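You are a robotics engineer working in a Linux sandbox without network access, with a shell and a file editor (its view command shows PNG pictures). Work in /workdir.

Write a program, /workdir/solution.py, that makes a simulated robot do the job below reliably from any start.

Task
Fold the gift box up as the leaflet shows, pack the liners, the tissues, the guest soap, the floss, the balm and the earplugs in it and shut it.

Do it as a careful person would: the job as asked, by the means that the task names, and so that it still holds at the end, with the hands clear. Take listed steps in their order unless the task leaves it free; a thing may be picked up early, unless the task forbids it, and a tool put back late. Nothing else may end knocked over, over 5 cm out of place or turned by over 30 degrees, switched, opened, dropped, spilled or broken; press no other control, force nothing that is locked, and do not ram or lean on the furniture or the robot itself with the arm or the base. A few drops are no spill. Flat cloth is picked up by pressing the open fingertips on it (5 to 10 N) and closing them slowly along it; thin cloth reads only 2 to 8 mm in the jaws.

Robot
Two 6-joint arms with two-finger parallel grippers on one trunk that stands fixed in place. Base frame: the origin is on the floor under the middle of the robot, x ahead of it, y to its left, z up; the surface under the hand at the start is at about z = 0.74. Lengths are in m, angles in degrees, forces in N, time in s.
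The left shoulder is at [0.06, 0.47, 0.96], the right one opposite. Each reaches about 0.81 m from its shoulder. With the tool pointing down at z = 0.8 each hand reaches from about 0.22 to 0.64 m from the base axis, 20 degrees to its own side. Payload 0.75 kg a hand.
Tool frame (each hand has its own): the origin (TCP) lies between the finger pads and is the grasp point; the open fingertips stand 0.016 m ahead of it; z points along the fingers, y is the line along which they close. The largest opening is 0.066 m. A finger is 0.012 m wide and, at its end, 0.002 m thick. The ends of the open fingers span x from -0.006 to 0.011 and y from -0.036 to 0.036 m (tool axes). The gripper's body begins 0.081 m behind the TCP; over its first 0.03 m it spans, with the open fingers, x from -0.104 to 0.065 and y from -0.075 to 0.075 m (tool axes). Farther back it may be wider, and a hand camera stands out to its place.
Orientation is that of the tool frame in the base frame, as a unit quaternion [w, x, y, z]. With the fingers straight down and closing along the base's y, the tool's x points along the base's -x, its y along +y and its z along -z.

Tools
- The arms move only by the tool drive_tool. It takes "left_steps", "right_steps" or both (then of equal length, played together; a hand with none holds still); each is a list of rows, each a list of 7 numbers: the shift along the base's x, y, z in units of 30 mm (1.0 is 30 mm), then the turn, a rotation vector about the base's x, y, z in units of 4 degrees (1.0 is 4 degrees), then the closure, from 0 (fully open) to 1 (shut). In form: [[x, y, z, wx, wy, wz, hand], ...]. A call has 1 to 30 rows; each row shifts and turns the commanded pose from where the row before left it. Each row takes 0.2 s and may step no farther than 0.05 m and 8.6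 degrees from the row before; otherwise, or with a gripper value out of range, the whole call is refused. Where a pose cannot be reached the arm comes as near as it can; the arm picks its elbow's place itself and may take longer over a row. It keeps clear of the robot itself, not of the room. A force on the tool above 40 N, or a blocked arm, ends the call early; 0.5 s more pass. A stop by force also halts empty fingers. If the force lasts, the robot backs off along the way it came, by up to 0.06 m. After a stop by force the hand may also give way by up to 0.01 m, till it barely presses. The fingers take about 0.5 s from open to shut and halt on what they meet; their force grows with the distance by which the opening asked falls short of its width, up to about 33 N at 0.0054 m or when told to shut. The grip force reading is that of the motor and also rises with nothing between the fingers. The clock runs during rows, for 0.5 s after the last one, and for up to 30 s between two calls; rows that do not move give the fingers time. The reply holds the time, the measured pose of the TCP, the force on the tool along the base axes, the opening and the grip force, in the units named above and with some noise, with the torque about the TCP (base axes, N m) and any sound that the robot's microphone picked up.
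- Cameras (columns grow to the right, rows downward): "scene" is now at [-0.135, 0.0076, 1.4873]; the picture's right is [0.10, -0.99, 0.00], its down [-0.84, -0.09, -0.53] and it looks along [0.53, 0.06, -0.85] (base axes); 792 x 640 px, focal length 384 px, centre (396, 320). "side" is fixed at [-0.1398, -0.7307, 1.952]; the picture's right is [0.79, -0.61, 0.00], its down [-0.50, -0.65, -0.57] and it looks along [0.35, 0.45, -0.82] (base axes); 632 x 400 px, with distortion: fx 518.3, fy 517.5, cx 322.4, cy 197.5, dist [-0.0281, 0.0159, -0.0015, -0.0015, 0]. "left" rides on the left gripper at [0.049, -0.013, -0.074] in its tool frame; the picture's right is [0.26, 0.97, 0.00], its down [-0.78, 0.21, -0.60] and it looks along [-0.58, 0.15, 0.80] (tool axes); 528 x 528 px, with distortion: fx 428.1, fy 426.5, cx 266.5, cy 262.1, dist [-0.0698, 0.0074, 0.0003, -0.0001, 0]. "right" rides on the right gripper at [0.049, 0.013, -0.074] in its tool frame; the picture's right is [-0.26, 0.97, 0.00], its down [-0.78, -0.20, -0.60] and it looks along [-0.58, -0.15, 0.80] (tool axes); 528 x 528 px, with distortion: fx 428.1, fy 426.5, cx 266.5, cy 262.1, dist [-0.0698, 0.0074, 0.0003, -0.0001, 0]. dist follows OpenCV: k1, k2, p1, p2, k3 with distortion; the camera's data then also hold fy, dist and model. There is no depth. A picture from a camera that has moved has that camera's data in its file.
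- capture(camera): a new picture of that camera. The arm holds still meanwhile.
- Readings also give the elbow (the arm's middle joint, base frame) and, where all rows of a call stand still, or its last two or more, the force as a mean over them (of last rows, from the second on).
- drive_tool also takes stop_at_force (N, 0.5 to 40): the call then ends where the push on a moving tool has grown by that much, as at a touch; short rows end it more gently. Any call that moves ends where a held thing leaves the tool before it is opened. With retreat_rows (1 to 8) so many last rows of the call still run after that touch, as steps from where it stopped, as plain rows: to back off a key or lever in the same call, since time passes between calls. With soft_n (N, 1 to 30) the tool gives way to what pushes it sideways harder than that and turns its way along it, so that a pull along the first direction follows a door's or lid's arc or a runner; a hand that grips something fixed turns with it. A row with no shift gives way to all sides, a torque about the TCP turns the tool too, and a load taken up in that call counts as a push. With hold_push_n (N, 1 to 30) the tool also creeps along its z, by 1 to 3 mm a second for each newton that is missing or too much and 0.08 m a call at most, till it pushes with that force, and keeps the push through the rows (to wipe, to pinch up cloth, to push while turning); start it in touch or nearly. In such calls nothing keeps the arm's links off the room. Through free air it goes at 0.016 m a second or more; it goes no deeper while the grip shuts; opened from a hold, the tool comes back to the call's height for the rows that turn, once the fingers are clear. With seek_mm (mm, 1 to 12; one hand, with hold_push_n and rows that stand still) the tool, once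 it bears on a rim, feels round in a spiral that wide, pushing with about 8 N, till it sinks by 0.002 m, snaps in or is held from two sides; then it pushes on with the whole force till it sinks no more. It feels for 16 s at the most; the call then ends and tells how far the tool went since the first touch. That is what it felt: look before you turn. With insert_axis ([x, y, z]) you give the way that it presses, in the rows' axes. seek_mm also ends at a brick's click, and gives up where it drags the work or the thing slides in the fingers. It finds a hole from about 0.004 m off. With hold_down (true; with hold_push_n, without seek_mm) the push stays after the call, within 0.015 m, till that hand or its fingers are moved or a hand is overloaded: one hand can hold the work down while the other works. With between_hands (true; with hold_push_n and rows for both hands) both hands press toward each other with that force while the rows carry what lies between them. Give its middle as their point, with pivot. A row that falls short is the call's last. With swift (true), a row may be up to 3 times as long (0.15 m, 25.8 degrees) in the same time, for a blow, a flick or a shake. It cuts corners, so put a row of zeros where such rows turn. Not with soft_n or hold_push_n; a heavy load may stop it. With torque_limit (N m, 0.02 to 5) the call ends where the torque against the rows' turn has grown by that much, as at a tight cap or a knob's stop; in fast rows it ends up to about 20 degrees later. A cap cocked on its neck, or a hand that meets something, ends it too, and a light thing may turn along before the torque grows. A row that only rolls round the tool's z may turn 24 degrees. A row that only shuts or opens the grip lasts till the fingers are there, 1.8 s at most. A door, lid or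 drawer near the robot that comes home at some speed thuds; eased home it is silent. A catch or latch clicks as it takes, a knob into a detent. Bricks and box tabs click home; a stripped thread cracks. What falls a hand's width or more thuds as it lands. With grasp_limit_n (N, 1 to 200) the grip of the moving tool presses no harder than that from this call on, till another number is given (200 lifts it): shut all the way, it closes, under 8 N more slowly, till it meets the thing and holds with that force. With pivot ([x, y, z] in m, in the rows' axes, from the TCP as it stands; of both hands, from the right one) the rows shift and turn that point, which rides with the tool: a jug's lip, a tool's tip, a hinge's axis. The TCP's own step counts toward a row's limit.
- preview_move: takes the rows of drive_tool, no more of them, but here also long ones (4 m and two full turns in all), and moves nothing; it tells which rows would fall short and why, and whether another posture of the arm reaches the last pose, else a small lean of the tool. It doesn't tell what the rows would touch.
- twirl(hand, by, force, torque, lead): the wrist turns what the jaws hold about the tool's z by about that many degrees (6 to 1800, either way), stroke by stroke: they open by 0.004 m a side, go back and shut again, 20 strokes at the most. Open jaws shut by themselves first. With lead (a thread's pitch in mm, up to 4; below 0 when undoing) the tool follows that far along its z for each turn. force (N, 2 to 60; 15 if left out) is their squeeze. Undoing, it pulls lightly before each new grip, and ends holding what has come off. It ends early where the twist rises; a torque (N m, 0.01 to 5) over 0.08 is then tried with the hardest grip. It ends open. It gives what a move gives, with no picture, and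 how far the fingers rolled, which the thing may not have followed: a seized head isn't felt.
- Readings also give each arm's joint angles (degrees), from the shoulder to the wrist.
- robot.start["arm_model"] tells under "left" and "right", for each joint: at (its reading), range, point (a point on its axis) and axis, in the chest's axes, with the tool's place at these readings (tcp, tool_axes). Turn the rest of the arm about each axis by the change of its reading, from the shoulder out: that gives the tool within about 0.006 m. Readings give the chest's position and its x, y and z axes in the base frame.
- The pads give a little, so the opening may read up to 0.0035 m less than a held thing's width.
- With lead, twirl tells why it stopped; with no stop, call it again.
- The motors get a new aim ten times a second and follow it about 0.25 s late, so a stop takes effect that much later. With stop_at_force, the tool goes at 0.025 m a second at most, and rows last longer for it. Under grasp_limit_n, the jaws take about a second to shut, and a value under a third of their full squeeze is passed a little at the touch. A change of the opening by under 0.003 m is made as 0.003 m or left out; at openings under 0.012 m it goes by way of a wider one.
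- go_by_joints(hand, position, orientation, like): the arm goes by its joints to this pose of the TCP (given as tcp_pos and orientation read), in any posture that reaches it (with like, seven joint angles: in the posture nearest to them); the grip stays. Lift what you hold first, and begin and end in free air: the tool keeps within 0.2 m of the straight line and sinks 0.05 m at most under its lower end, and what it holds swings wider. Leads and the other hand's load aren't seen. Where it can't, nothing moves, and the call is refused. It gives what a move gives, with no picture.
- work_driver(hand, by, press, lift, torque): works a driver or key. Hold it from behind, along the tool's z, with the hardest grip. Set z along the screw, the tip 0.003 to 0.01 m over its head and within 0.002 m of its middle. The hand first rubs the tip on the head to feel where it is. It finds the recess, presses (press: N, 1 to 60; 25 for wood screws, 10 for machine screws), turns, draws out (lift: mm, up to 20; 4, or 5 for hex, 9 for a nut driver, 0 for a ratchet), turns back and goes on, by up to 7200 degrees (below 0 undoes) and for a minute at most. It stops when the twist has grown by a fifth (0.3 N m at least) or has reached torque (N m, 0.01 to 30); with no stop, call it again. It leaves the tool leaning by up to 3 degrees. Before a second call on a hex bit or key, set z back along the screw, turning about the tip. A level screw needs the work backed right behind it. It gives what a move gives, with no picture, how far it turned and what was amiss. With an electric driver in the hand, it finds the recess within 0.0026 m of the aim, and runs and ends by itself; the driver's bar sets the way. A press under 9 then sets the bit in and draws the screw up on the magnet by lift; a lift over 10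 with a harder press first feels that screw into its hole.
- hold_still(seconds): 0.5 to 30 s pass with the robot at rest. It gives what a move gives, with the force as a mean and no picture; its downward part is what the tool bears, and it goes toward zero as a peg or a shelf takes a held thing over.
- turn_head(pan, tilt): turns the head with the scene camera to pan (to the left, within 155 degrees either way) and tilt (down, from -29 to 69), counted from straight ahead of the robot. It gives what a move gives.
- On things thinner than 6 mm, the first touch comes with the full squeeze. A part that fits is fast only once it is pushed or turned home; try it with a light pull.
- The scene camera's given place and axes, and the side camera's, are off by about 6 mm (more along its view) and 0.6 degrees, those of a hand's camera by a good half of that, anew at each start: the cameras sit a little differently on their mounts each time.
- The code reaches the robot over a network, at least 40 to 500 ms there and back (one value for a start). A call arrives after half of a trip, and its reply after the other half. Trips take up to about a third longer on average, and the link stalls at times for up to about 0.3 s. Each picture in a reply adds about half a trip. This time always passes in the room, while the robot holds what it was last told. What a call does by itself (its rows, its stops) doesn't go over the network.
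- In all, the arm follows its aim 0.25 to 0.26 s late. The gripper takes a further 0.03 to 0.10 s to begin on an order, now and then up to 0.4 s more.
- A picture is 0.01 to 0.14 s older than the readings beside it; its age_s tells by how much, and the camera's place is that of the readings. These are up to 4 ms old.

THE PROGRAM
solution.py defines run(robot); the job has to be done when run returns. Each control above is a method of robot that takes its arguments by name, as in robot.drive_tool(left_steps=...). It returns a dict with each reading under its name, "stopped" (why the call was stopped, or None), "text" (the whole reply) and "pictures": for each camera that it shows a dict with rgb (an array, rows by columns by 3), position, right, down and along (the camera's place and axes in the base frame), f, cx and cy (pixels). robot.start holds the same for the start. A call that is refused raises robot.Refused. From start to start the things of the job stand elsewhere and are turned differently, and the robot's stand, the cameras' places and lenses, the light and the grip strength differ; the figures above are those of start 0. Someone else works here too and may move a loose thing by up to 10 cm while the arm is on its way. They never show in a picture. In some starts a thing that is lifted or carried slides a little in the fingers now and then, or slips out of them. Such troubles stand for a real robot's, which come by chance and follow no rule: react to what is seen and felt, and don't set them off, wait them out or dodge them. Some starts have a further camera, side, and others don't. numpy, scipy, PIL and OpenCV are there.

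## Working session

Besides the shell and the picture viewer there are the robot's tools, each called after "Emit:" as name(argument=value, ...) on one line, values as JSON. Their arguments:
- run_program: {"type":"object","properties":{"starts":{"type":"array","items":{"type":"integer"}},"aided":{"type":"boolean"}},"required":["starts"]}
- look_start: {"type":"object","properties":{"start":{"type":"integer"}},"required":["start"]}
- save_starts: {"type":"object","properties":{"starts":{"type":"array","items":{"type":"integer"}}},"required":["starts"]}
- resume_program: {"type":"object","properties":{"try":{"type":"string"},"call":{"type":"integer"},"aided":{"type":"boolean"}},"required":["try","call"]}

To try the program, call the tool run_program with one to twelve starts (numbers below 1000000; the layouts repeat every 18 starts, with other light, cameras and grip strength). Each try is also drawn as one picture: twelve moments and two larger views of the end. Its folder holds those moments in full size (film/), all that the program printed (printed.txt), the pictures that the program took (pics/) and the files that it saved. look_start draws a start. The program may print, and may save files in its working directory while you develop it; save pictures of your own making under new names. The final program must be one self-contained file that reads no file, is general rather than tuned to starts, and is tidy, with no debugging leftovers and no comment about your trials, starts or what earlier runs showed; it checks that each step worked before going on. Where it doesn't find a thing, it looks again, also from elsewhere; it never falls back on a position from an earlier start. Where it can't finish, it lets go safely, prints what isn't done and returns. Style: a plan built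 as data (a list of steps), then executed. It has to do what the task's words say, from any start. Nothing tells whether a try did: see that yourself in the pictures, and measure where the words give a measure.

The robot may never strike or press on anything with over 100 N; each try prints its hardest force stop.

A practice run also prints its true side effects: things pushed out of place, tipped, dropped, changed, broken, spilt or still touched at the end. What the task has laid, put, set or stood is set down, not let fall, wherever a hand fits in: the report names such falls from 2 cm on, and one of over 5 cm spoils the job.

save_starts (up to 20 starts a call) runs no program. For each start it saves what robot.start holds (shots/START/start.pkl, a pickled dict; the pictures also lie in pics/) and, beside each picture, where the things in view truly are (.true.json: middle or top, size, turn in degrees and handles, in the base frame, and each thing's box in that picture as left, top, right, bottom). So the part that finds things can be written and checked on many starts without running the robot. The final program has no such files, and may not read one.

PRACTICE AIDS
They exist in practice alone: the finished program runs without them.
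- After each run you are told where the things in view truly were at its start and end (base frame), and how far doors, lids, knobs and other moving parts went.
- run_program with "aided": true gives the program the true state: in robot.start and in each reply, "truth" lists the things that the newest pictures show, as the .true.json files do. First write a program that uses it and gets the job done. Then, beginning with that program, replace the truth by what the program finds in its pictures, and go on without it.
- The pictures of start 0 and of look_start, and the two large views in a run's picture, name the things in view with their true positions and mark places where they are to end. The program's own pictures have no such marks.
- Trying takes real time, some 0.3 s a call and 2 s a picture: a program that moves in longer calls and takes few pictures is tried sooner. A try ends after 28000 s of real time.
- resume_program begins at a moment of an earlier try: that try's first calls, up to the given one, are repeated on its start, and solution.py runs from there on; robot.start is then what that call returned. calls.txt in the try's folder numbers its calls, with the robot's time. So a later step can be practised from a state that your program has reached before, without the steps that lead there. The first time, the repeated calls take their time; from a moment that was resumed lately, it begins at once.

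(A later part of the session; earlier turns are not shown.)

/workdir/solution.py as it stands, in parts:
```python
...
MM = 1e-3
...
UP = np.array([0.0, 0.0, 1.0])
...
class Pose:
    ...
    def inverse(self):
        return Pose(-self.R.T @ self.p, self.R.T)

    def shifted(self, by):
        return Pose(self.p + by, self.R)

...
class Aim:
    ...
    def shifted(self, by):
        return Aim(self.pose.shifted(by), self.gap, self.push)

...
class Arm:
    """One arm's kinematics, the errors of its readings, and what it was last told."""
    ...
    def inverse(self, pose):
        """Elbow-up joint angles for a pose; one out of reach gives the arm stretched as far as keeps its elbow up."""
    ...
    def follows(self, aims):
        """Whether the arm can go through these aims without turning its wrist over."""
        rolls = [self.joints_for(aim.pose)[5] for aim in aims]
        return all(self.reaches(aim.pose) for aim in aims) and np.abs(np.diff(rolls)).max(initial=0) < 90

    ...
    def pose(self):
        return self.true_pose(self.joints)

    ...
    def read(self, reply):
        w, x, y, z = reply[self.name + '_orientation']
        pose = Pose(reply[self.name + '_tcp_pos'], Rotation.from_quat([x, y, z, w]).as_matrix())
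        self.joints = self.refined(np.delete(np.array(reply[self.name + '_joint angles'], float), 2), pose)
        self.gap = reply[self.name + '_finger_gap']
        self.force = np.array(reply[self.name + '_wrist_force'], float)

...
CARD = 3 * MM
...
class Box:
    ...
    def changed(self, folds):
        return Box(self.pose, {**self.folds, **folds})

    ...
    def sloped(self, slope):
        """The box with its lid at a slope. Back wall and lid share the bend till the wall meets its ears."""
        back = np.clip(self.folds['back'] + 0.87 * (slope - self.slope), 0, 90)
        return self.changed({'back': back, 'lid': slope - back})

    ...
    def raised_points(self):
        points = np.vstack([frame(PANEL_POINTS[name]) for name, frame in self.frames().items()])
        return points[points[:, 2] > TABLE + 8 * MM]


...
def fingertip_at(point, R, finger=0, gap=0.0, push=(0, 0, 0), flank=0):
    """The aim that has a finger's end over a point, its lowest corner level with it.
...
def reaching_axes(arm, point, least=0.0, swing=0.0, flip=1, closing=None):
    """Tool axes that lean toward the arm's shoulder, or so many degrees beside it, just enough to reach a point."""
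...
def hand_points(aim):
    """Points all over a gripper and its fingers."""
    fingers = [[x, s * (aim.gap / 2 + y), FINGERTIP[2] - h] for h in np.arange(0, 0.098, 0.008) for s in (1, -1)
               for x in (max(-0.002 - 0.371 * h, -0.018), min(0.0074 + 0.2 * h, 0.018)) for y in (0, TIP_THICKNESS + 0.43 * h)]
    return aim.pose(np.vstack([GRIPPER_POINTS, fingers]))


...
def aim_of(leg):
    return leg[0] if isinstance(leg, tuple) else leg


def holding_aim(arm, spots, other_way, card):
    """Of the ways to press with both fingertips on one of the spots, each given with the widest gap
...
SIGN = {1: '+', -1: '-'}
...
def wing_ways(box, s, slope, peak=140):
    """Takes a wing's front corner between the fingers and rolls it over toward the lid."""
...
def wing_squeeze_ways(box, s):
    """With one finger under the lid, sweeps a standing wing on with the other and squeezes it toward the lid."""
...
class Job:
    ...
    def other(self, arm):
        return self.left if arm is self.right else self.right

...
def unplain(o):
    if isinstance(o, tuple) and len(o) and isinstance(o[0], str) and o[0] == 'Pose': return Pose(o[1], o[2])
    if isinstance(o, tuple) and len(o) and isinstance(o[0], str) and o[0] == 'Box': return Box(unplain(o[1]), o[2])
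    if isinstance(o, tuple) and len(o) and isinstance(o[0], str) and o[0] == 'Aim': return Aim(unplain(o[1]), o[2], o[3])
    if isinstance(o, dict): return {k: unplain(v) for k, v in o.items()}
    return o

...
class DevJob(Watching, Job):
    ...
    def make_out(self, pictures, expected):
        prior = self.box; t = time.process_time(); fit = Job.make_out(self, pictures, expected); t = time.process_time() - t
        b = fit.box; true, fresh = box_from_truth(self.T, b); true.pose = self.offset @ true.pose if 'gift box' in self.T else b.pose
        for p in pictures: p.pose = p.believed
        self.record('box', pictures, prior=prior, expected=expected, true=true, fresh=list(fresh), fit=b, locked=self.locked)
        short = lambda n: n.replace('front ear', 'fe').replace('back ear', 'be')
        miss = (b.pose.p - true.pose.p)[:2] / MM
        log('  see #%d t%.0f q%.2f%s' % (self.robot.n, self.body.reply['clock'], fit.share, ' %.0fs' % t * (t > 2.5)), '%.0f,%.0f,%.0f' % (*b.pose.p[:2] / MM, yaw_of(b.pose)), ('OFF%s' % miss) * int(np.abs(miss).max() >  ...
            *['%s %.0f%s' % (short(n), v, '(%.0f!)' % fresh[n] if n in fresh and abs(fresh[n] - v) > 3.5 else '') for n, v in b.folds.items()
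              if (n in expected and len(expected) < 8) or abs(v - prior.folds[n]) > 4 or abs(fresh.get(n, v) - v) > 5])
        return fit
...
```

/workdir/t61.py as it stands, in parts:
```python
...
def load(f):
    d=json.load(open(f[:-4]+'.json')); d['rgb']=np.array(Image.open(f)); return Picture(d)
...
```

```bash
cd /workdir; head -n 8 runs/121_start135/log.txt | cut -c1-250; head -n 8 runs/121_start119/log.txt | cut -c1-250; sed -n '/== 11/,/== 14/p' runs/121_start119/log.txt | cut -c1-200; grep -n "def holding_aim" -A32 src/*.py | cut -d- -f3- ; grep -n "def wing_ways" -A45 src/f_ways.py | cut -d- -f2-; ls runs/121_start135/ runs/121_start135/film; sed -n 266,272p runs/121_start119/calls.txt | cut -c1-300
```

```text
== 0 find the box and the tray (#0)
surveyed [ 336.8 -289.1] 13.7 off [-3.  -2.1] -0.4 tray [372. 104.] -15 
   [-0.1  0.1  0.1  2.  -0.8  0.9 -0.4  0.2  0.  -1.2  1.  -2.9 -0.3  2.   2.4 -0.2 -0.2] 
   [-1.8  0.4 -0.3  3.8  1.9  0.7 -0.3 -0.1  0.1 -4.4 -2.9  2.7  0.3 -2.   1.3  0.3 -0.2] scene False [0. 0. 0.] [0. 0. 0.]
== 1 lift the far side off the table (#56)
  see #63 t110 q0.90 331,-230,0 
  see #73 t141 q0.87 329,-228,-0  side+ 19
== 2 fold the far side up (#73)
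== 0 find the box and the tray (#0)
surveyed [ 346.9 -209.6] 28.1 off [ 3.  -0.7] 0.1 tray [432. 168.] 6 
   [-0.5  0.1  0.3  1.5 -1.3 -0.6  0.1 -0.1  0.4 -1.9 -0.   2.3  0.2  1.8  3.6 -0.2 -0. ] 
   [ 0.2  0.2 -0.5  0.   0.1  2.  -0.2 -0.5 -0.1  5.9 -0.1 -2.  -0.2 -1.8  2.9 -0.1 -0. ] scene True [0.1 0.4 0. ] [-0.2 -6.   5.1]
== 1 lift the far side off the table (#51)
  see #59 t121 q0.89 326,-235,3 
  see #71 t161 q0.88 325,-234,2  side+ 18
== 2 fold the far side up (#71)
== 11 stand the front wall up and turn the inner wall down (#212)
  see #223 t647 q0.97 331,-137,-10 
    ~lock #228 e[ 2  0 -1] F[-5  9  5] g56 [3 2] 0 front 47 rim 96 inner 4 fe+ 86 fe- 85 
    ~lock #231 e[7 2 6] F[-6 21 14] g27 [3 2] 0 front 90 rim 98 inner 58 fe+ 90 fe- 90 
    g17.8
    g8.5
   #235 drive_tool: heard: click, click
  see #243 t699 q0.89 332,-135,-10  front 97(90!) rim 111(80!) inner 74(99!) side+ 91 fe+ 95 side- 90 fe- 96(90!)
== 12 press the inner wall down till its tabs click (#243)
== 13 bend the back wall up (#243)
  see #254 t728 q0.97 403,-132,-0  front 90 rim 81 inner 98 fe+ 90 fe- 90
  see #268 t775 q0.96 401,-133,-0  back 29 lid 11
== 14 fold the far wing in (#268)
src/e_hands.py:55:def holding_aim(arm, spots, other_way, card):
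    """Of the ways to press with both fingertips on one of the spots, each given with the widest gap
    that it allows, one that keeps clear of the other hand and the raised card."""
    other = cKDTree(np.vstack([hand_points(aim_of(leg)) for leg in other_way]))
    card = cKDTree(card) if len(card) else other
    best = (-np.inf, None)
    for rank, (spot, gap) in enumerate(spots):
        for swing, flip, least in itertools.product((0, -15, 15, -30, 30, -50, 50), (1, -1), (12, 24, 36)):
            aim = fingertip_at(spot, reaching_axes(arm, spot, least, swing, flip), gap=gap)
            if not arm.follows([aim, aim.shifted(UP * 0.09)]):
                continue
            points = hand_points(aim)
            room = min(other.query(points, distance_upper_bound=0.04)[0].min() / 0.035,
                       card.query(np.vstack([points, points + UP * 0.03]), distance_upper_bound=0.02)[0].min() / 0.013,
                       deck_clearance(points) / 0.015, (points[:len(GRIPPER_POINTS), 2].min() - TABLE) / 0.025, 1.0)
            score = room - 0.03 * rank - 0.0005 * abs(swing) - 0.02 * (flip < 0) - 0.001 * least
            if score > best[0]:
                best = (score, aim)
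    if best[0] < 0:
        raise Trouble('the box cannot be held where it lies')
    return best[1]


def viewing_aim(arm, target, heading, distance, slant=28):
    """The aim at which a hand's camera sees a point just past the open fingertips, as steeply as the arm's reach allows."""
    level = rot_z(heading) @ [1, 0, 0]
    right = np.cross(UP, level)
    for farther, slant in itertools.product((1.0, 1.3, 1.6), np.arange(slant, 64, 2.0)):
        along = turn(right, -slant) @ -UP
        camera = Pose(target - farther * distance * (turn(right, -9) @ along), np.array([right, np.cross(along, right), along]).T)
        pose = camera @ arm.mount().inverse()
        if arm.slack(pose) > 0.015 and arm.reaches(pose):
            break
198:def wing_ways(box, s, slope, peak=140):
    """Takes a wing's front corner between the fingers and rolls it over toward the lid."""
    name = 'wing' + SIGN[s]
    first = box.folds[name]

    def at(angle, slope=slope, gap=0.0):
        frame = box.sloped(slope).changed({name: angle}).frames()[name]
        along = frame.R @ rot_z(s * np.interp(angle, [50, 135], [0, 21])) @ [0, 1, 0]
        closing = -s * frame.R[:, 2]
        R = np.array([np.cross(closing, along), closing, along]).T
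        return Aim(Pose(frame([s * 0.128, -0.241, CARD / 2]) - R @ [FINGERTIP[0], 0, 0.009], R), gap)

    start, last = at(first, box.slope, 0.056), at(78, gap=0.03)
    return ([start.backed(0.05), (start, 0.015)] + [start.opened(0)] * 4,
            [at(angle) for angle in span(first, peak, 7)] + [at(peak)] * 3 + [at(angle) for angle in span(peak, 78, 7)] + [last] * 3 + [last.backed(0.06)])


def wing_squeeze_ways(box, s):
    """With one finger under the lid, sweeps a standing wing on with the other and squeezes it toward the lid."""
    name = 'wing' + SIGN[s]
    crease, lid = Crease(box, name, -0.227), box.frames()['lid'].R
    R = np.array([s * lid[:, 0], -s * lid[:, 2], lid[:, 1]]).T

    def at(inward, height, below, force):
        pad = crease.origin - crease.out * inward * MM + crease.inward * height * MM
        gap = (height + below) * MM + CARD / 2
        return Aim(Pose(pad - R @ [0, -s * gap / 2, FINGERTIP[2]], R), gap, -crease.out * force)

    first = -21 - 41 * np.cos(np.radians(box.folds[name]))
    keys = [[first, 24, 24, 0], [2, 25, 23, 2], [5, 25, 4, 3], [5, 25, 4, 3], [35, 20, 2, 4], [35, 12, 0, 2]]
    start, last = at(*keys[0]), at(-15, 30, 15, 0)
    return [start.backed(0.05), (start, 0.015)], through(at, keys, (4, 2, 3, 7, 2)) + [at(*keys[-1])] * 10 + [at(22, 27, 3, 0), last, last.backed(0.06)]


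def flap_ways(box, slope=20, peak=140):
    """Takes the flap between the fingers and swings it over."""
    def at(angle, gap=0.0):
        return flap_aim(box.sloped(slope).changed({'flap': angle}), gap)

    start, last = flap_aim(box, 0.05), at(peak / 2, 0.04)
    return ([start.backed(0.05), (start, 0.015)] + [start.opened(0)] * 4,
            [at(angle) for angle in span(box.folds['flap'], peak, 6)] + [at(peak)] * 6
            + [at(angle) for angle in span(peak, peak / 2, 6)] + [last] * 3 + [last.backed(0.05)])


def corner_aim(box, slope, flap, wider, skew=None, push=(0, 0, 0)):
runs/121_start135/:
calls.txt
end.state
film
film.png
log.txt
pics
printed.txt
s00.state
s01.state
s02.state
s03.state
s04.state
s05.state
s06.state
s07.state
s08.state
s09.state
s10.state
s11.state
s12.state
s13.state
s14.state
see_056.pkl
see_063.pkl
see_073.pkl
see_084.pkl
see_094.pkl
see_105.pkl
see_116.pkl
see_126.pkl
see_137.pkl
see_149.pkl
see_159.pkl
see_170.pkl
see_182.pkl
see_194.pkl
see_201.pkl
see_211.pkl
see_236.pkl
see_246.pkl
see_259.pkl
see_274.pkl
see_284.pkl
see_298.pkl
see_308.pkl
see_322.pkl
see_332.pkl
see_344.pkl
solution.py

runs/121_start135/film:
00_0s.png
01_30s.png
02_57s.png
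03_102s.png
04_165s.png
05_239s.png
06_311s.png
07_442s.png
08_613s.png
09_784s.png
10_876s.png
11_1010s.png
266 775.4 s capture
267 775.7 s capture
268 776.0 s capture
269 781.8 s drive_tool
270 784.0 s drive_tool
271 785.5 s drive_tool
272 786.5 s go_by_joints
```

```bash
cd /workdir; cat src/b_arms.py | sed -n 95,255p; sed -n 1,60p src/e_hands.py
```

```text
        return np.array([-s * heading, lift, fore - lift, -s * roll, bend, -s * spin])

    def slack(self, pose):
        """How much farther the arm could stretch at this pose."""
        wrist = pose.p - WRIST_TO_TCP * pose.R[:, 2]
        return np.linalg.norm(UPPER_ARM) + FOREARM - np.linalg.norm(wrist - self.shoulder)

    def loads(self, q):
        """Gravity's torque on each joint."""
        points, axes, tool = self.chain(q)
        shoulder, elbow, wrist = points[1], points[2], points[3]
        places = np.array([0.3 * shoulder + 0.7 * elbow, 0.65 * elbow + 0.35 * wrist, 0.15 * elbow + 0.85 * wrist,
                           wrist + 0.05 * tool.R[:, 2], wrist + 0.115 * tool.R[:, 2]])
        weights = 9.81 * np.array([0.79, 0.32, 0.41, 0.115, 0.55])
        torques = np.zeros(6)
        for j in range(1, 6):
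            lever = weights[j - 1:] @ (places[j - 1:] - points[j])
            torques[j] = axes[j][1] * lever[0] - axes[j][0] * lever[1]
        return torques

    def true_pose(self, q, errors=None):
        errors = self.errors if errors is None else errors
        return self.base(errors) @ self.forward(q + errors[:6] + FLEX * self.loads(q))

    def base(self, errors):
        return Pose(self.shoulder + errors[12:15] * MM, from_vector([*errors[15:], 0])) @ Pose(-self.shoulder)

    def mount(self, errors=None):
        errors = self.errors if errors is None else errors
        return Pose(self.drawn_mount.p + errors[9:12] * MM, from_vector(errors[6:9]) @ self.drawn_mount.R)

    def joints_for(self, pose):
        """The readings at which the tool truly has this pose."""
        q = self.inverse(self.base(self.errors).inverse() @ pose)
        return q - self.errors[:6] - FLEX * self.loads(q)

    def reaches(self, pose, margin=2.0):
        q = self.joints_for(pose)
        inside = np.all(q > JOINT_RANGE[:, 0] + margin) and np.all(q < JOINT_RANGE[:, 1] - margin)
        return bool(inside and self.slack(pose) > 0.004 and q[4] > 5)

    def follows(self, aims):
        """Whether the arm can go through these aims without turning its wrist over."""
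        rolls = [self.joints_for(aim.pose)[5] for aim in aims]
        return all(self.reaches(aim.pose) for aim in aims) and np.abs(np.diff(rolls)).max(initial=0) < 90

    @property
    def pose(self):
        return self.true_pose(self.joints)

    def command_for(self, aim):
        """The command that brings an aim about against sag, friction and the arm's give."""
        q = self.joints_for(aim.pose)
        moves = np.abs(q - self.meant) > 0.03
        self.drift = np.where(moves, np.sign(q - self.meant), self.drift)
        self.meant = np.where(moves, q, self.meant)
        load = self.loads(q)
        points, axes, tool = self.chain(q)
        effort = np.cross(axes, tool(FINGERTIP * [1, 0, 1]) - points) @ aim.push
        return self.forward(q + self.drift * (FRICTION + FRICTION_PER_LOAD * np.abs(load)) - SAG * load + YIELD * effort)

    def way_to(self, aim, height):
        """A way through free air to a place over an aim, with the TCP no lower than a height."""
        start, end = [Aim(Pose([*a.pose.p[:2], max(a.pose.p[2], height)], a.pose.R), a.gap) for a in (self.aim, aim)]
        first, last = self.joints_for(start.pose), self.joints_for(end.pose)
        shares = np.linspace(0, 1, int(np.abs(last - first)[3:].max() > 70) * 4 + 2)[1:-1]
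        between = [Aim(Pose(start.toward(end, share).pose.p, self.true_pose(first + share * (last - first)).R), end.gap) for share in shares]
        return [start] * int(start.pose.p[2] > self.aim.pose.p[2] + MM) + between + [end]

    def read(self, reply):
        w, x, y, z = reply[self.name + '_orientation']
        pose = Pose(reply[self.name + '_tcp_pos'], Rotation.from_quat([x, y, z, w]).as_matrix())
        self.joints = self.refined(np.delete(np.array(reply[self.name + '_joint angles'], float), 2), pose)
        self.gap = reply[self.name + '_finger_gap']
        self.force = np.array(reply[self.name + '_wrist_force'], float)

    def refined(self, q, pose):
        """Joint angles near q that give the tool's reading, which has more digits than theirs."""
        for _ in range(2):
            points, axes, tool = self.chain(q)
            jacobian = np.vstack([np.cross(axes, tool.p - points).T * np.pi / 180 / MM, axes.T * 2])
            miss = np.r_[(pose.p - tool.p) / MM, to_vector(pose.R @ tool.R.T) * 2]
            q = q + np.linalg.solve(jacobian.T @ jacobian + 0.01 * np.eye(6), jacobian.T @ miss)
        return q


class Body:
    """Moves both arms through true poses."""

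    def __init__(self, robot):
        self.robot = robot
        self.arms = {name: Arm(name) for name in ('left', 'right')}
        self.left, self.right = self.arms['left'], self.arms['right']
        self.reply, self.clicks = None, 0
        self.take(robot.start)

    def take(self, reply):
        self.reply = reply
        self.clicks += reply.get('text', '').count('click')
        for arm in self.arms.values():
            arm.read(reply)
        return reply

    def send_to(self, arm, pose):
        """A move by the joints, after which the commanded pose is known exactly."""
        x, y, z, w = Rotation.from_matrix(pose.R).as_quat()
        self.take(self.robot.go_by_joints(hand=arm.name, position=[float(v) for v in pose.p],
                                          orientation=[float(v) for v in (w, x, y, z)]))
        arm.told, arm.sure = pose, True
        self.start_afresh(arm)

    @staticmethod
    def start_afresh(arm):
        arm.aim, arm.meant, arm.drift = Aim(arm.pose, arm.aim.gap), arm.joints.copy(), np.zeros(6)

    def move(self, ways, step=0.03, swing=6.5, **options):
        """Takes the hands through their aims side by side. An aim may be given as (aim, step) for its own pace."""
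        stages, last = [], {arm: arm.aim for arm in ways}
        for i in range(max(len(way) for way in ways.values())):
            legs = {}
            for arm, way in ways.items():
                aim = way[i] if i < len(way) else last[arm]
                legs[arm] = (last[arm], *(aim if isinstance(aim, tuple) else (aim, step)))
            count = max(start.rows_to(end, pace, swing) for start, end, pace in legs.values())
            stages += [{arm: start.toward(end, k / count) for arm, (start, end, _) in legs.items()} for k in range(1, count + 1)]
            last = stages[-1]
        for _ in range(4):
            stages = self.play(stages, options)
            if not stages:
                return
        raise Trouble('the card keeps slipping from the fingers')

    def play(self, stages, options):
        """Drives through the stages. Gives those that are left where the fingers merely lost touch with something."""
        rows, owners = {arm: [] for arm in stages[0]}, []
        for i, stage in enumerate(stages):
            owners += [i] * self.add_rows(rows, stage)
        for begin in range(0, len(owners), 30):
            reply = self.take(self.robot.drive_tool(**{arm.name + '_steps': rows[arm][begin:begin + 30] for arm in rows}, **options))
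            why = reply['stopped'] or next((line for line in reply['text'].splitlines() if 'out of reach' in line), None)
            if why:
                for arm in self.arms.values():
                    arm.told, arm.sure = arm.forward(arm.joints), False
                row = re.search(r'row (\d+)', why)
                if not row or 'left the tool' not in why:
                    raise Trouble('an arm was stopped: ' + why)
                left = stages[owners[min(begin + int(row.group(1)) - 1, len(owners) - 1)]:]
                return [{**{arm: arm.aim for arm in self.arms.values()}, **stage} for stage in left]
        return []

    @staticmethod
    def add_rows(rows, aims):
        commands = {arm: arm.command_for(aim) for arm, aim in aims.items()}
        count = max(int(max(np.divide(arm.told.gap(command), (0.048, 8.4)))) + 1 for arm, command in commands.items())
        for arm, command in commands.items():
            shift = (command.p - arm.told.p) / 0.03 / count
            swing = to_vector(command.R @ arm.told.R.T) / 4 / count
            closure = np.clip(1 - aims[arm].gap / OPENING, 0, 1)
            rows[arm] += [[float(v) for v in (*shift, *swing, closure)]] * count
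            arm.told, arm.aim = command, aims[arm]
        return count

# ------------------------------------------------------------ hand postures

TIP_WIDTH, TIP_THICKNESS = 9.6 * MM, 2 * MM


def hand_axes(closing, lean=(0, 0, 0)):
    """Tool axes: closing along a level direction, the wrist leaning by a level vector of so many degrees."""
    closing = unit(closing)
    upright = np.array([np.cross(closing, -UP), closing, -UP]).T
    return from_vector(np.cross(UP, lean)) @ upright


def fingertip_at(point, R, finger=0, gap=0.0, push=(0, 0, 0), flank=0):
    """The aim that has a finger's end over a point, its lowest corner level with it.

    finger is +1 or -1 along the tool's y, flank likewise along its x; 0 means the middle."""
    middle = R @ [FINGERTIP[0] + flank * TIP_WIDTH / 2, finger * gap / 2, FINGERTIP[2]]
    drop = (abs(R[2, 0]) + flank * R[2, 0]) * TIP_WIDTH / 2 + max(0.0, -R[2, 1] * finger if finger else abs(R[2, 1])) * TIP_THICKNESS
    return Aim(Pose(np.asarray(point) - middle + UP * drop, R), gap, push)


def reaching_axes(arm, point, least=0.0, swing=0.0, flip=1, closing=None):
    """Tool axes that lean toward the arm's shoulder, or so many degrees beside it, just enough to reach a point."""
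    inward = rot_z(swing) @ unit((arm.shoulder - point) * [1, 1, 0])
    for lean in np.arange(least, 50.0, 1.5):
        R = hand_axes(flip * (np.cross(inward, UP) if closing is None else closing), inward * lean)
        pose = fingertip_at(point, R).pose
        if arm.slack(pose) > 0.02 and arm.joints_for(pose)[1] < JOINT_RANGE[1, 1] - 3:
            break
    return R


# The gripper's rail, depth camera, hand camera and wrist, as ranges along the tool's axes.
GRIPPER = np.array([[[-25, 25], [-75, 75], [-111, -81]], [[-104, 0], [-25, 25], [-140, -81]],
                    [[0, 65], [-30, 30], [-110, -62]], [[-35, 35], [-45, 45], [-230, -111]]]) * MM
GRIPPER_POINTS = np.vstack([np.stack(np.meshgrid(*[span(*extent, 0.015) for extent in part]), -1).reshape(-1, 3) for part in GRIPPER])


def hand_points(aim):
    """Points all over a gripper and its fingers."""
    fingers = [[x, s * (aim.gap / 2 + y), FINGERTIP[2] - h] for h in np.arange(0, 0.098, 0.008) for s in (1, -1)
               for x in (max(-0.002 - 0.371 * h, -0.018), min(0.0074 + 0.2 * h, 0.018)) for y in (0, TIP_THICKNESS + 0.43 * h)]
    return aim.pose(np.vstack([GRIPPER_POINTS, fingers]))


def deck_clearance(points):
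    return np.hypot(np.maximum(points[:, 0] - DECK_FRONT, 0), np.maximum(points[:, 2] - DECK_TOP, 0)).min()


def aim_of(leg):
    return leg[0] if isinstance(leg, tuple) else leg


def holding_aim(arm, spots, other_way, card):
    """Of the ways to press with both fingertips on one of the spots, each given with the widest gap
    that it allows, one that keeps clear of the other hand and the raised card."""
    other = cKDTree(np.vstack([hand_points(aim_of(leg)) for leg in other_way]))
    card = cKDTree(card) if len(card) else other
    best = (-np.inf, None)
```

```bash
cd /workdir; cat > t70.py <<'E'
import glob,sys
exec(open('solution.py').read())
def state(path):
    S = unplain(pickle.load(open(path, 'rb'))); arms={}
    for k in ('left','right'):
        a=Arm(k); a.__dict__.update(S['arms'][k]); arms[k]=a
    return S,arms
for f in sorted(glob.glob('runs/1[012]*/s1[45].state'))[-26:]:
    S,arms=state(f); box=S['job']['box']; L=arms['left']; s=1 if '14' in f[-9:] else -1
    name, slope = 'wing' + SIGN[s], np.clip(box.slope, 29, 36)
    take, roll = wing_ways(box, s, slope)
    enter, squeeze = wing_squeeze_ways(box.sloped(slope).changed({name: 68}), s)
    card=box.raised_points()
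    aim=holding_aim(L,[(box.pose([x*MM,y*MM,CARD]),g*MM) for x,y,g in [(0,-20,60),(0,10,60)]],take+roll+enter+squeeze,card)
    P=hand_points(aim); inv=box.pose.inverse(); t=cKDTree(card); d,i=t.query(P); k=d.argmin()
    print(f[5:],'%.0f,%.0f'%tuple(box.pose.p[:2]/MM),'tcp',np.round(inv(aim.pose.p)/MM),'z',np.round(inv.R@aim.pose.R[:,2],2).tolist(),'x',np.round(inv.R@aim.pose.R[:,0],2).tolist(),'room %.0f'%(d.min()/MM),'pt',np.round(aim.pose.inverse()(P[k])/MM),'card',np.round(inv(card[i[k]])/MM))
E
python3 t70.py 2>&1 | cut -c1-220
```

```text
104_start35/s14.state 396,-139 tcp [-2. 17. 21.] z [0.15, -0.57, -0.81] x [-0.21, 0.78, -0.59] room 4 pt [ 18.  30. -56.] card [12. 70. 53.]
104_start35/s15.state 403,-138 tcp [-1. 20. 18.] z [0.06, -0.5, -0.87] x [0.11, -0.86, 0.5] room 4 pt [-18. -60. -48.] card [51. 70. 53.]
105_start41/s14.state 395,-129 tcp [ 0. 21. 18.] z [-0.0, -0.5, -0.87] x [-0.0, -0.87, 0.5] room 8 pt [-18.  30. -56.] card [-28.  70.  53.]
105_start41/s15.state 393,-124 tcp [-0. 20. 19.] z [0.0, -0.48, -0.88] x [0.0, -0.88, 0.48] room 10 pt [-18. -30. -55.] card [28. 70. 53.]
114_start18/s14.state 398,-130 tcp [-0. 17. 21.] z [0.0, -0.54, -0.84] x [-0.01, 0.84, -0.54] room 6 pt [ 39. -30. -62.] card [-32.  77.  52.]
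114_start18/s15.state 396,-127 tcp [-0. 21. 18.] z [0.01, -0.5, -0.87] x [0.01, -0.87, 0.5] room 8 pt [-18. -63. -55.] card [59. 70. 53.]
114_start21/s14.state 399,-132 tcp [ 0. 17. 21.] z [-0.0, -0.57, -0.82] x [0.01, 0.82, -0.57] room 6 pt [ 26. -30. -62.] card [-28.  70.  53.]
114_start21/s15.state 396,-124 tcp [-0. 20. 19.] z [0.0, -0.48, -0.88] x [0.01, -0.88, 0.48] room 10 pt [-18. -30. -55.] card [28. 70. 53.]
114_start29/s14.state 386,-132 tcp [-0. 21. 18.] z [0.0, -0.5, -0.87] x [0.0, -0.87, 0.5] room 8 pt [-18. -30. -55.] card [28. 70. 53.]
114_start29/s15.state 392,-127 tcp [-0. 21. 18.] z [0.01, -0.5, -0.87] x [0.01, -0.87, 0.5] room 8 pt [-18. -30. -55.] card [28. 70. 53.]
117_start19/s14.state 395,-130 tcp [ 0. 17. 21.] z [-0.0, -0.54, -0.84] x [0.0, 0.84, -0.54] room 7 pt [ 39.   0. -62.] card [-0. 77. 52.]
117_start19/s15.state 385,-122 tcp [-0. 20. 19.] z [0.02, -0.45, -0.89] x [0.04, -0.89, 0.45] room 10 pt [-18. -63. -56.] card [59. 70. 53.]
117_start25/s14.state 397,-134 tcp [ 0. 17. 21.] z [-0.0, -0.57, -0.82] x [0.0, 0.82, -0.57] room 6 pt [ 26. -30. -62.] card [-28.  70.  53.]
117_start25/s15.state 395,-129 tcp [-0. 21. 18.] z [0.0, -0.5, -0.87] x [0.01, -0.87, 0.5] room 8 pt [-18. -30. -55.] card [28. 70. 53.]
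117_start28/s14.state 394,-132 tcp [-0. 17. 21.] z [0.0, -0.54, -0.84] x [-0.0, 0.84, -0.54] room 7 pt [ 39.   0. -62.] card [ 0. 77. 52.]
117_start28/s15.state 391,-131 tcp [-0. 21. 18.] z [0.0, -0.5, -0.87] x [0.01, -0.87, 0.5] room 8 pt [-18. -30. -55.] card [28. 71. 53.]
121_start109/s14.state 397,-134 tcp [ 0. 17. 21.] z [-0.0, -0.57, -0.82] x [0.0, 0.82, -0.57] room 6 pt [ 26. -30. -62.] card [-28.  70.  53.]
121_start109/s15.state 396,-132 tcp [ 0. 17. 21.] z [-0.0, -0.54, -0.84] x [0.0, 0.84, -0.54] room 6 pt [ 39.   0. -62.] card [ 0. 77. 52.]
121_start119/s14.state 401,-133 tcp [-2. 17. 21.] z [0.15, -0.57, -0.81] x [-0.21, 0.78, -0.59] room 3 pt [ 18.  30. -56.] card [12. 70. 53.]
121_start119/s15.state 399,-123 tcp [ 0. 21. 18.] z [-0.01, -0.5, -0.87] x [-0.01, -0.87, 0.5] room 8 pt [-18.  30. -55.] card [-28.  70.  53.]
121_start135/s14.state 394,-153 tcp [-2. 17. 21.] z [0.14, -0.57, -0.81] x [-0.2, 0.79, -0.59] room 3 pt [ 39. -30. -62.] card [-48.  77.  45.]
121_start22/s14.state 392,-135 tcp [ 0. 17. 21.] z [-0.0, -0.57, -0.82] x [0.0, 0.82, -0.57] room 6 pt [ 26. -30. -62.] card [-28.  70.  53.]
121_start22/s15.state 391,-133 tcp [-0. 17. 21.] z [0.0, -0.54, -0.84] x [-0.0, 0.84, -0.54] room 6 pt [ 39. -15. -62.] card [-16.  77.  52.]
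```

View /workdir/runs/121_start135/film/09_784s.png

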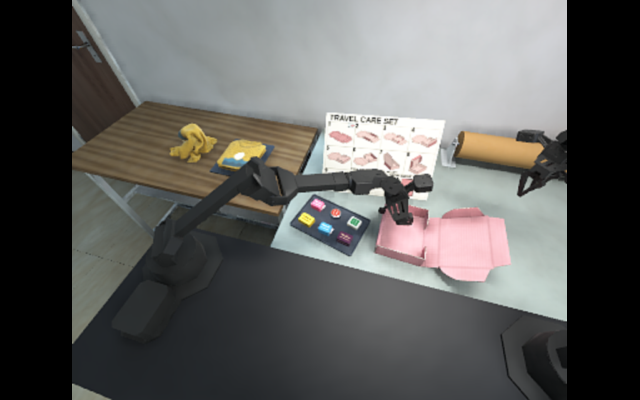

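```bash
cd /workdir; cat > t71.py <<'E'
import glob,sys
exec(open('solution.py').read())
def state(path):
    S = unplain(pickle.load(open(path, 'rb'))); arms={}
    for k in ('left','right'):
        a=Arm(k); a.__dict__.update(S['arms'][k]); arms[k]=a
    return S,arms
for f in ['runs/121_start135/s14.state','runs/121_start119/s14.state','runs/121_start119/s15.state']:
    S,arms=state(f); box=S['job']['box']; L=arms['left']; s=1 if '14' in f[-9:] else -1
    name, slope = 'wing' + SIGN[s], np.clip(box.slope, 29, 36)
    take, roll = wing_ways(box, s, slope)
    enter, squeeze = wing_squeeze_ways(box.sloped(slope).changed({name: 68}), s)
    card=cKDTree(box.raised_points()); other=cKDTree(np.vstack([hand_points(aim_of(l)) for l in take+roll+enter+squeeze]))
    print(f); out=[]
    for x,y in itertools.product((0,-25,-45),(10,-5,-20,-35,-50)):
      row=[]
      for swing,flip in itertools.product((0,-15,15,-30,30),(1,-1)):
        spot=box.pose([x*MM,y*MM,CARD]); aim=fingertip_at(spot,reaching_axes(L,spot,12,swing,flip),gap=.06)
        if not L.follows([aim,aim.shifted(UP*.09)]): continue
        P=hand_points(aim)
        row.append((round(card.query(np.vstack([P,P+UP*.03]))[0].min()/MM),round(other.query(P)[0].min()/MM),swing,flip,round(np.degrees(np.arccos(-aim.pose.R[2,2])))))
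      print(' ',x,y,sorted(row,reverse=True)[:4])
E
python3 t71.py 2>&1 | cut -c1-220
```

```text
runs/121_start135/s14.state
  0 10 [(3, 200, -15, -1, 34), (3, 181, -15, 1, 36), (2, 213, -30, -1, 46), (1, 206, -30, 1, 48)]
  0 -5 [(2, 189, 15, -1, 42), (2, 185, -15, 1, 43), (1, 198, -15, -1, 42), (1, 174, 15, 1, 43)]
  0 -20 [(2, 196, -15, -1, 49), (2, 189, 15, -1, 49), (1, 176, 0, 1, 48)]
  0 -35 []
  0 -50 []
  -25 10 [(4, 198, -15, -1, 30), (3, 200, 30, -1, 37), (2, 177, -15, 1, 31), (2, 171, 0, 1, 30)]
  -25 -5 [(4, 194, -15, -1, 36), (2, 192, 15, -1, 36), (2, 190, 30, 1, 49), (2, 176, -15, 1, 37)]
  -25 -20 [(2, 168, 0, 1, 40), (1, 193, 15, -1, 43), (1, 192, -15, -1, 43), (1, 179, -15, 1, 45)]
  -25 -35 [(1, 176, 0, 1, 49)]
  -25 -50 []
  -45 10 [(4, 180, -30, 1, 33), (4, 175, -15, 1, 28), (3, 200, -30, -1, 31), (3, 172, 15, 1, 28)]
  -45 -5 [(4, 200, -30, -1, 40), (4, 192, -15, -1, 31), (3, 185, -30, 1, 42), (3, 169, 0, 1, 31)]
  -45 -20 [(3, 197, 15, -1, 39), (2, 191, -15, -1, 39), (2, 169, 0, 1, 37), (2, 167, 15, 1, 39)]
  -45 -35 [(2, 196, 15, -1, 46), (2, 190, -15, -1, 46), (2, 176, -15, 1, 48), (2, 175, 15, 1, 48)]
  -45 -50 []
runs/121_start119/s14.state
  0 10 [(3, 197, -30, -1, 36), (3, 194, -15, -1, 30), (2, 186, 30, -1, 36), (2, 183, -30, 1, 37)]
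  0 -5 [(5, 187, -15, -1, 34), (3, 197, -30, -1, 45), (2, 177, 15, -1, 34), (2, 168, -15, 1, 36)]
  0 -20 [(3, 185, -15, -1, 42), (2, 155, 0, 1, 39), (1, 176, 15, -1, 42), (1, 171, -15, 1, 43)]
  0 -35 [(1, 183, -15, -1, 49), (1, 177, 15, -1, 49), (1, 171, -15, 1, 49), (1, 162, 0, 1, 48)]
  0 -50 []
  -25 10 [(7, 193, -30, -1, 30), (5, 170, -30, 1, 30), (4, 165, -15, 1, 25), (3, 192, -15, -1, 25)]
  -25 -5 [(11, 188, -30, -1, 36), (6, 185, -15, -1, 30), (3, 182, 15, -1, 30), (2, 185, 30, -1, 36)]
  -25 -20 [(4, 181, -15, -1, 36), (3, 153, 15, 1, 36), (2, 193, 30, -1, 48), (2, 193, -30, -1, 48)]
  -25 -35 [(2, 177, -15, -1, 42), (1, 179, 15, -1, 42), (1, 162, -15, 1, 43), (1, 156, 15, 1, 43)]
  -25 -50 [(2, 163, 0, 1, 49)]
  -45 10 [(4, 194, 15, -1, 22), (4, 193, -15, -1, 22), (4, 169, -30, 1, 27), (3, 193, 30, -1, 25)]
  -45 -5 [(3, 189, 15, -1, 27), (3, 187, -30, -1, 31), (3, 184, -15, -1, 25), (2, 190, 30, -1, 31)]
  -45 -20 [(4, 180, -15, -1, 31), (2, 186, 15, -1, 31), (2, 168, -30, 1, 40), (2, 167, 30, 1, 40)]
  -45 -35 [(3, 192, 30, -1, 49), (3, 156, -15, 1, 39), (3, 154, 15, 1, 39), (2, 187, -30, -1, 49)]
  -45 -50 [(2, 183, 15, -1, 46), (2, 177, -15, -1, 46), (2, 163, -15, 1, 48), (2, 162, 15, 1, 48)]
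runs/121_start119/s15.state
  0 10 [(8, 193, -30, -1, 30), (5, 176, -30, 1, 31), (3, 181, -15, -1, 25), (3, 166, 15, -1, 25)]
  0 -5 [(10, 192, -30, -1, 37), (10, 173, -15, -1, 30), (3, 181, -30, 1, 39), (3, 161, 0, 1, 30)]
  0 -20 [(4, 168, -15, -1, 36), (2, 154, 0, 1, 34), (2, 150, 15, -1, 36), (2, 149, 15, 1, 37)]
  0 -35 [(3, 154, 0, 1, 42), (2, 166, -15, -1, 43), (2, 163, -15, 1, 45), (2, 145, 15, -1, 43)]
  0 -50 [(1, 148, 0, 1, 49)]
  -25 10 [(12, 183, -30, -1, 25), (9, 169, -15, -1, 21), (9, 156, -30, 1, 25), (7, 147, -15, 1, 22)]
  -25 -5 [(14, 178, -30, -1, 31), (9, 161, -15, -1, 25), (3, 143, 0, 1, 25), (3, 142, 30, -1, 31)]
  -25 -20 [(5, 157, -15, -1, 31), (3, 146, 15, -1, 31), (3, 134, 30, -1, 39), (2, 166, -30, 1, 40)]
  -25 -35 [(3, 129, 30, -1, 49), (2, 174, -30, 1, 49), (2, 152, -15, -1, 37), (1, 180, -30, -1, 49)]
  -25 -50 [(3, 147, -15, 1, 46), (3, 133, 15, 1, 46), (2, 150, -15, -1, 45), (2, 134, 0, 1, 42)]
  -45 10 [(5, 174, -30, -1, 21), (3, 165, -15, -1, 19), (3, 148, -30, 1, 22), (3, 147, 30, -1, 21)]
  -45 -5 [(4, 155, -15, -1, 22), (4, 149, 15, -1, 22), (3, 170, -30, -1, 27), (3, 141, 15, 1, 24)]
  -45 -20 [(4, 130, 30, -1, 33), (3, 165, -30, -1, 33), (3, 148, -15, -1, 27), (3, 140, 15, -1, 27)]
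  -45 -35 [(4, 124, 30, -1, 42), (2, 158, -30, 1, 43), (2, 144, -15, -1, 33), (2, 132, 15, -1, 33)]
  -45 -50 [(3, 131, -15, 1, 40), (2, 142, -15, -1, 40), (2, 127, 15, -1, 40), (2, 124, 0, 1, 39)]
```

```bash
cd /workdir; cat t66.py; cat t64.py | head -20; cat > t72.py <<'E'
import glob,sys
exec(open('solution.py').read())
def img(f,k=None):
    r=pickle.load(open(f,'rb')); return [cv2.imdecode(np.frombuffer(p['png'],np.uint8),1)[:,:,::-1] for p in r['pics']]
rows=[]
for f in sys.argv[1:]:
    ims=[cv2.resize(i,(int(i.shape[1]*440/i.shape[0]),440)) for i in img(f)]
    row=np.hstack(ims); rows.append(np.pad(row,((0,0),(0,max(0,1450-row.shape[1])),(0,0)))[:,:1450])
cv2.imwrite('v/a.png',np.vstack(rows))
E
python3 t72.py runs/121_start109/see_322.pkl runs/121_start109/see_368.pkl runs/121_start22/see_374.pkl; ls runs/121_start22/see_3[78]*; ls runs/121_start119/see_3[5-7]*
```

```text
exec(open('t64.py').read().split("if __name__")[0])
data=[]
for run in sys.argv[2:]:
    fs=[(f,pickle.load(open(f,'rb'))) for f in sorted(glob.glob(f'runs/{run}/see_*.pkl'))[-17:]]
    gs=[r for f,r in fs if r['kind']=='goods']; data.append(([gs[0],gs[3],gs[-1]],[r for f,r in fs if r['kind']=='hover']))
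for gains in eval(sys.argv[1]):
  res={n:[] for n in GOODS}; hov={n:[] for n in GOODS}; t0=time.time()
  for gs,hs in data:
    for r in gs:
        pics=[pic(d,gains[d['arm'] is not None]) for d in r['pics'] if gains[d['arm'] is not None]]; old=unplain(r['found'])
        for n,g in GOODS.items():
            pose,m=find_good(g,pics); ok=m>.42
            res[n].append((m,ok and pose.gap(old[n])[0]/MM, ok and n!='balm' and abs(wrap(yaw_of(pose)-yaw_of(old[n]),90 if n=='floss' else 180))))
    for r in hs:
        n=r['name']; t=unplain(r['goods'])[n]; pose,m=find_good(GOODS[n],[pic(r['pics'][0],gains[1])],t.p); hov[n].append(m)
  print(gains,'%.0fs'%(time.time()-t0),' | '.join('%s %.2f%s d%.0f/%.0f h%.2f'%(n[:4],min(x[0] for x in v),'!'*sum(x[0]<.42 for x in v),max(x[1] for x in v),max(x[2] for x in v),min(hov[n])) for n,v in res.items()),flush=True)
import glob,json
exec(''.join(open(f).read() for f in sorted(glob.glob('/workdir/src/[a-x]*_*.py'))))
def pic(d,gain=1):
    rgb=np.clip(cv2.imdecode(np.frombuffer(d['png'],np.uint8),1)*float(gain),0,255); P=unplain(d['pose'])
    p=Picture(dict(rgb=rgb,f=d['focal'][0],fy=d['focal'][1],cx=d['centre'][0],cy=d['centre'][1],dist=d['dist'],position=P.p,right=P.R[:,0],down=P.R[:,1],along=P.R[:,2]),d['grey']); p.arm=d['arm']; return p
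if __name__=='__main__':
  gains=eval(sys.argv[1])
  for run in sys.argv[2:]:
    out=[]
    for f in sorted(glob.glob(f'runs/{run}/see_*.pkl')):
        r=pickle.load(open(f,'rb'))
        if r['kind']!='box': continue
        prior,true,old=unplain(r['prior']),unplain(r['true']),unplain(r['fit'])
        pics=[pic(d,g) for d,g in zip(r['pics'],gains) if g]
        fit=make_out(prior.changed(LOCKED) if r['locked'] else prior,pics,r['expected'],LOCKED if r['locked'] else ())
        b=fit.box; bad=['%s %.0f(%.0f/%.0f)'%(n,b.folds[n],old.folds[n],true.folds[n]) for n in b.folds if abs(b.folds[n]-old.folds[n])>4 and (n not in r['fresh'] or abs(b.folds[n]-true.folds[n])>4)]
        d=b.pose.gap(old.pose)[0]/MM
        out.append('%s:%.2f'%(f[-7:-4],fit.share)+(' D%.0f'%d)*int(d>2.5)+''.join(' '+x for x in bad))
    print(run,' | '.join(out),flush=True)
runs/121_start22/see_374.pkl
runs/121_start22/see_376.pkl
runs/121_start22/see_380.pkl
runs/121_start22/see_382.pkl
runs/121_start119/see_351.pkl
runs/121_start119/see_353.pkl
runs/121_start119/see_358.pkl
runs/121_start119/see_360.pkl
runs/121_start119/see_370.pkl
runs/121_start119/see_372.pkl
```

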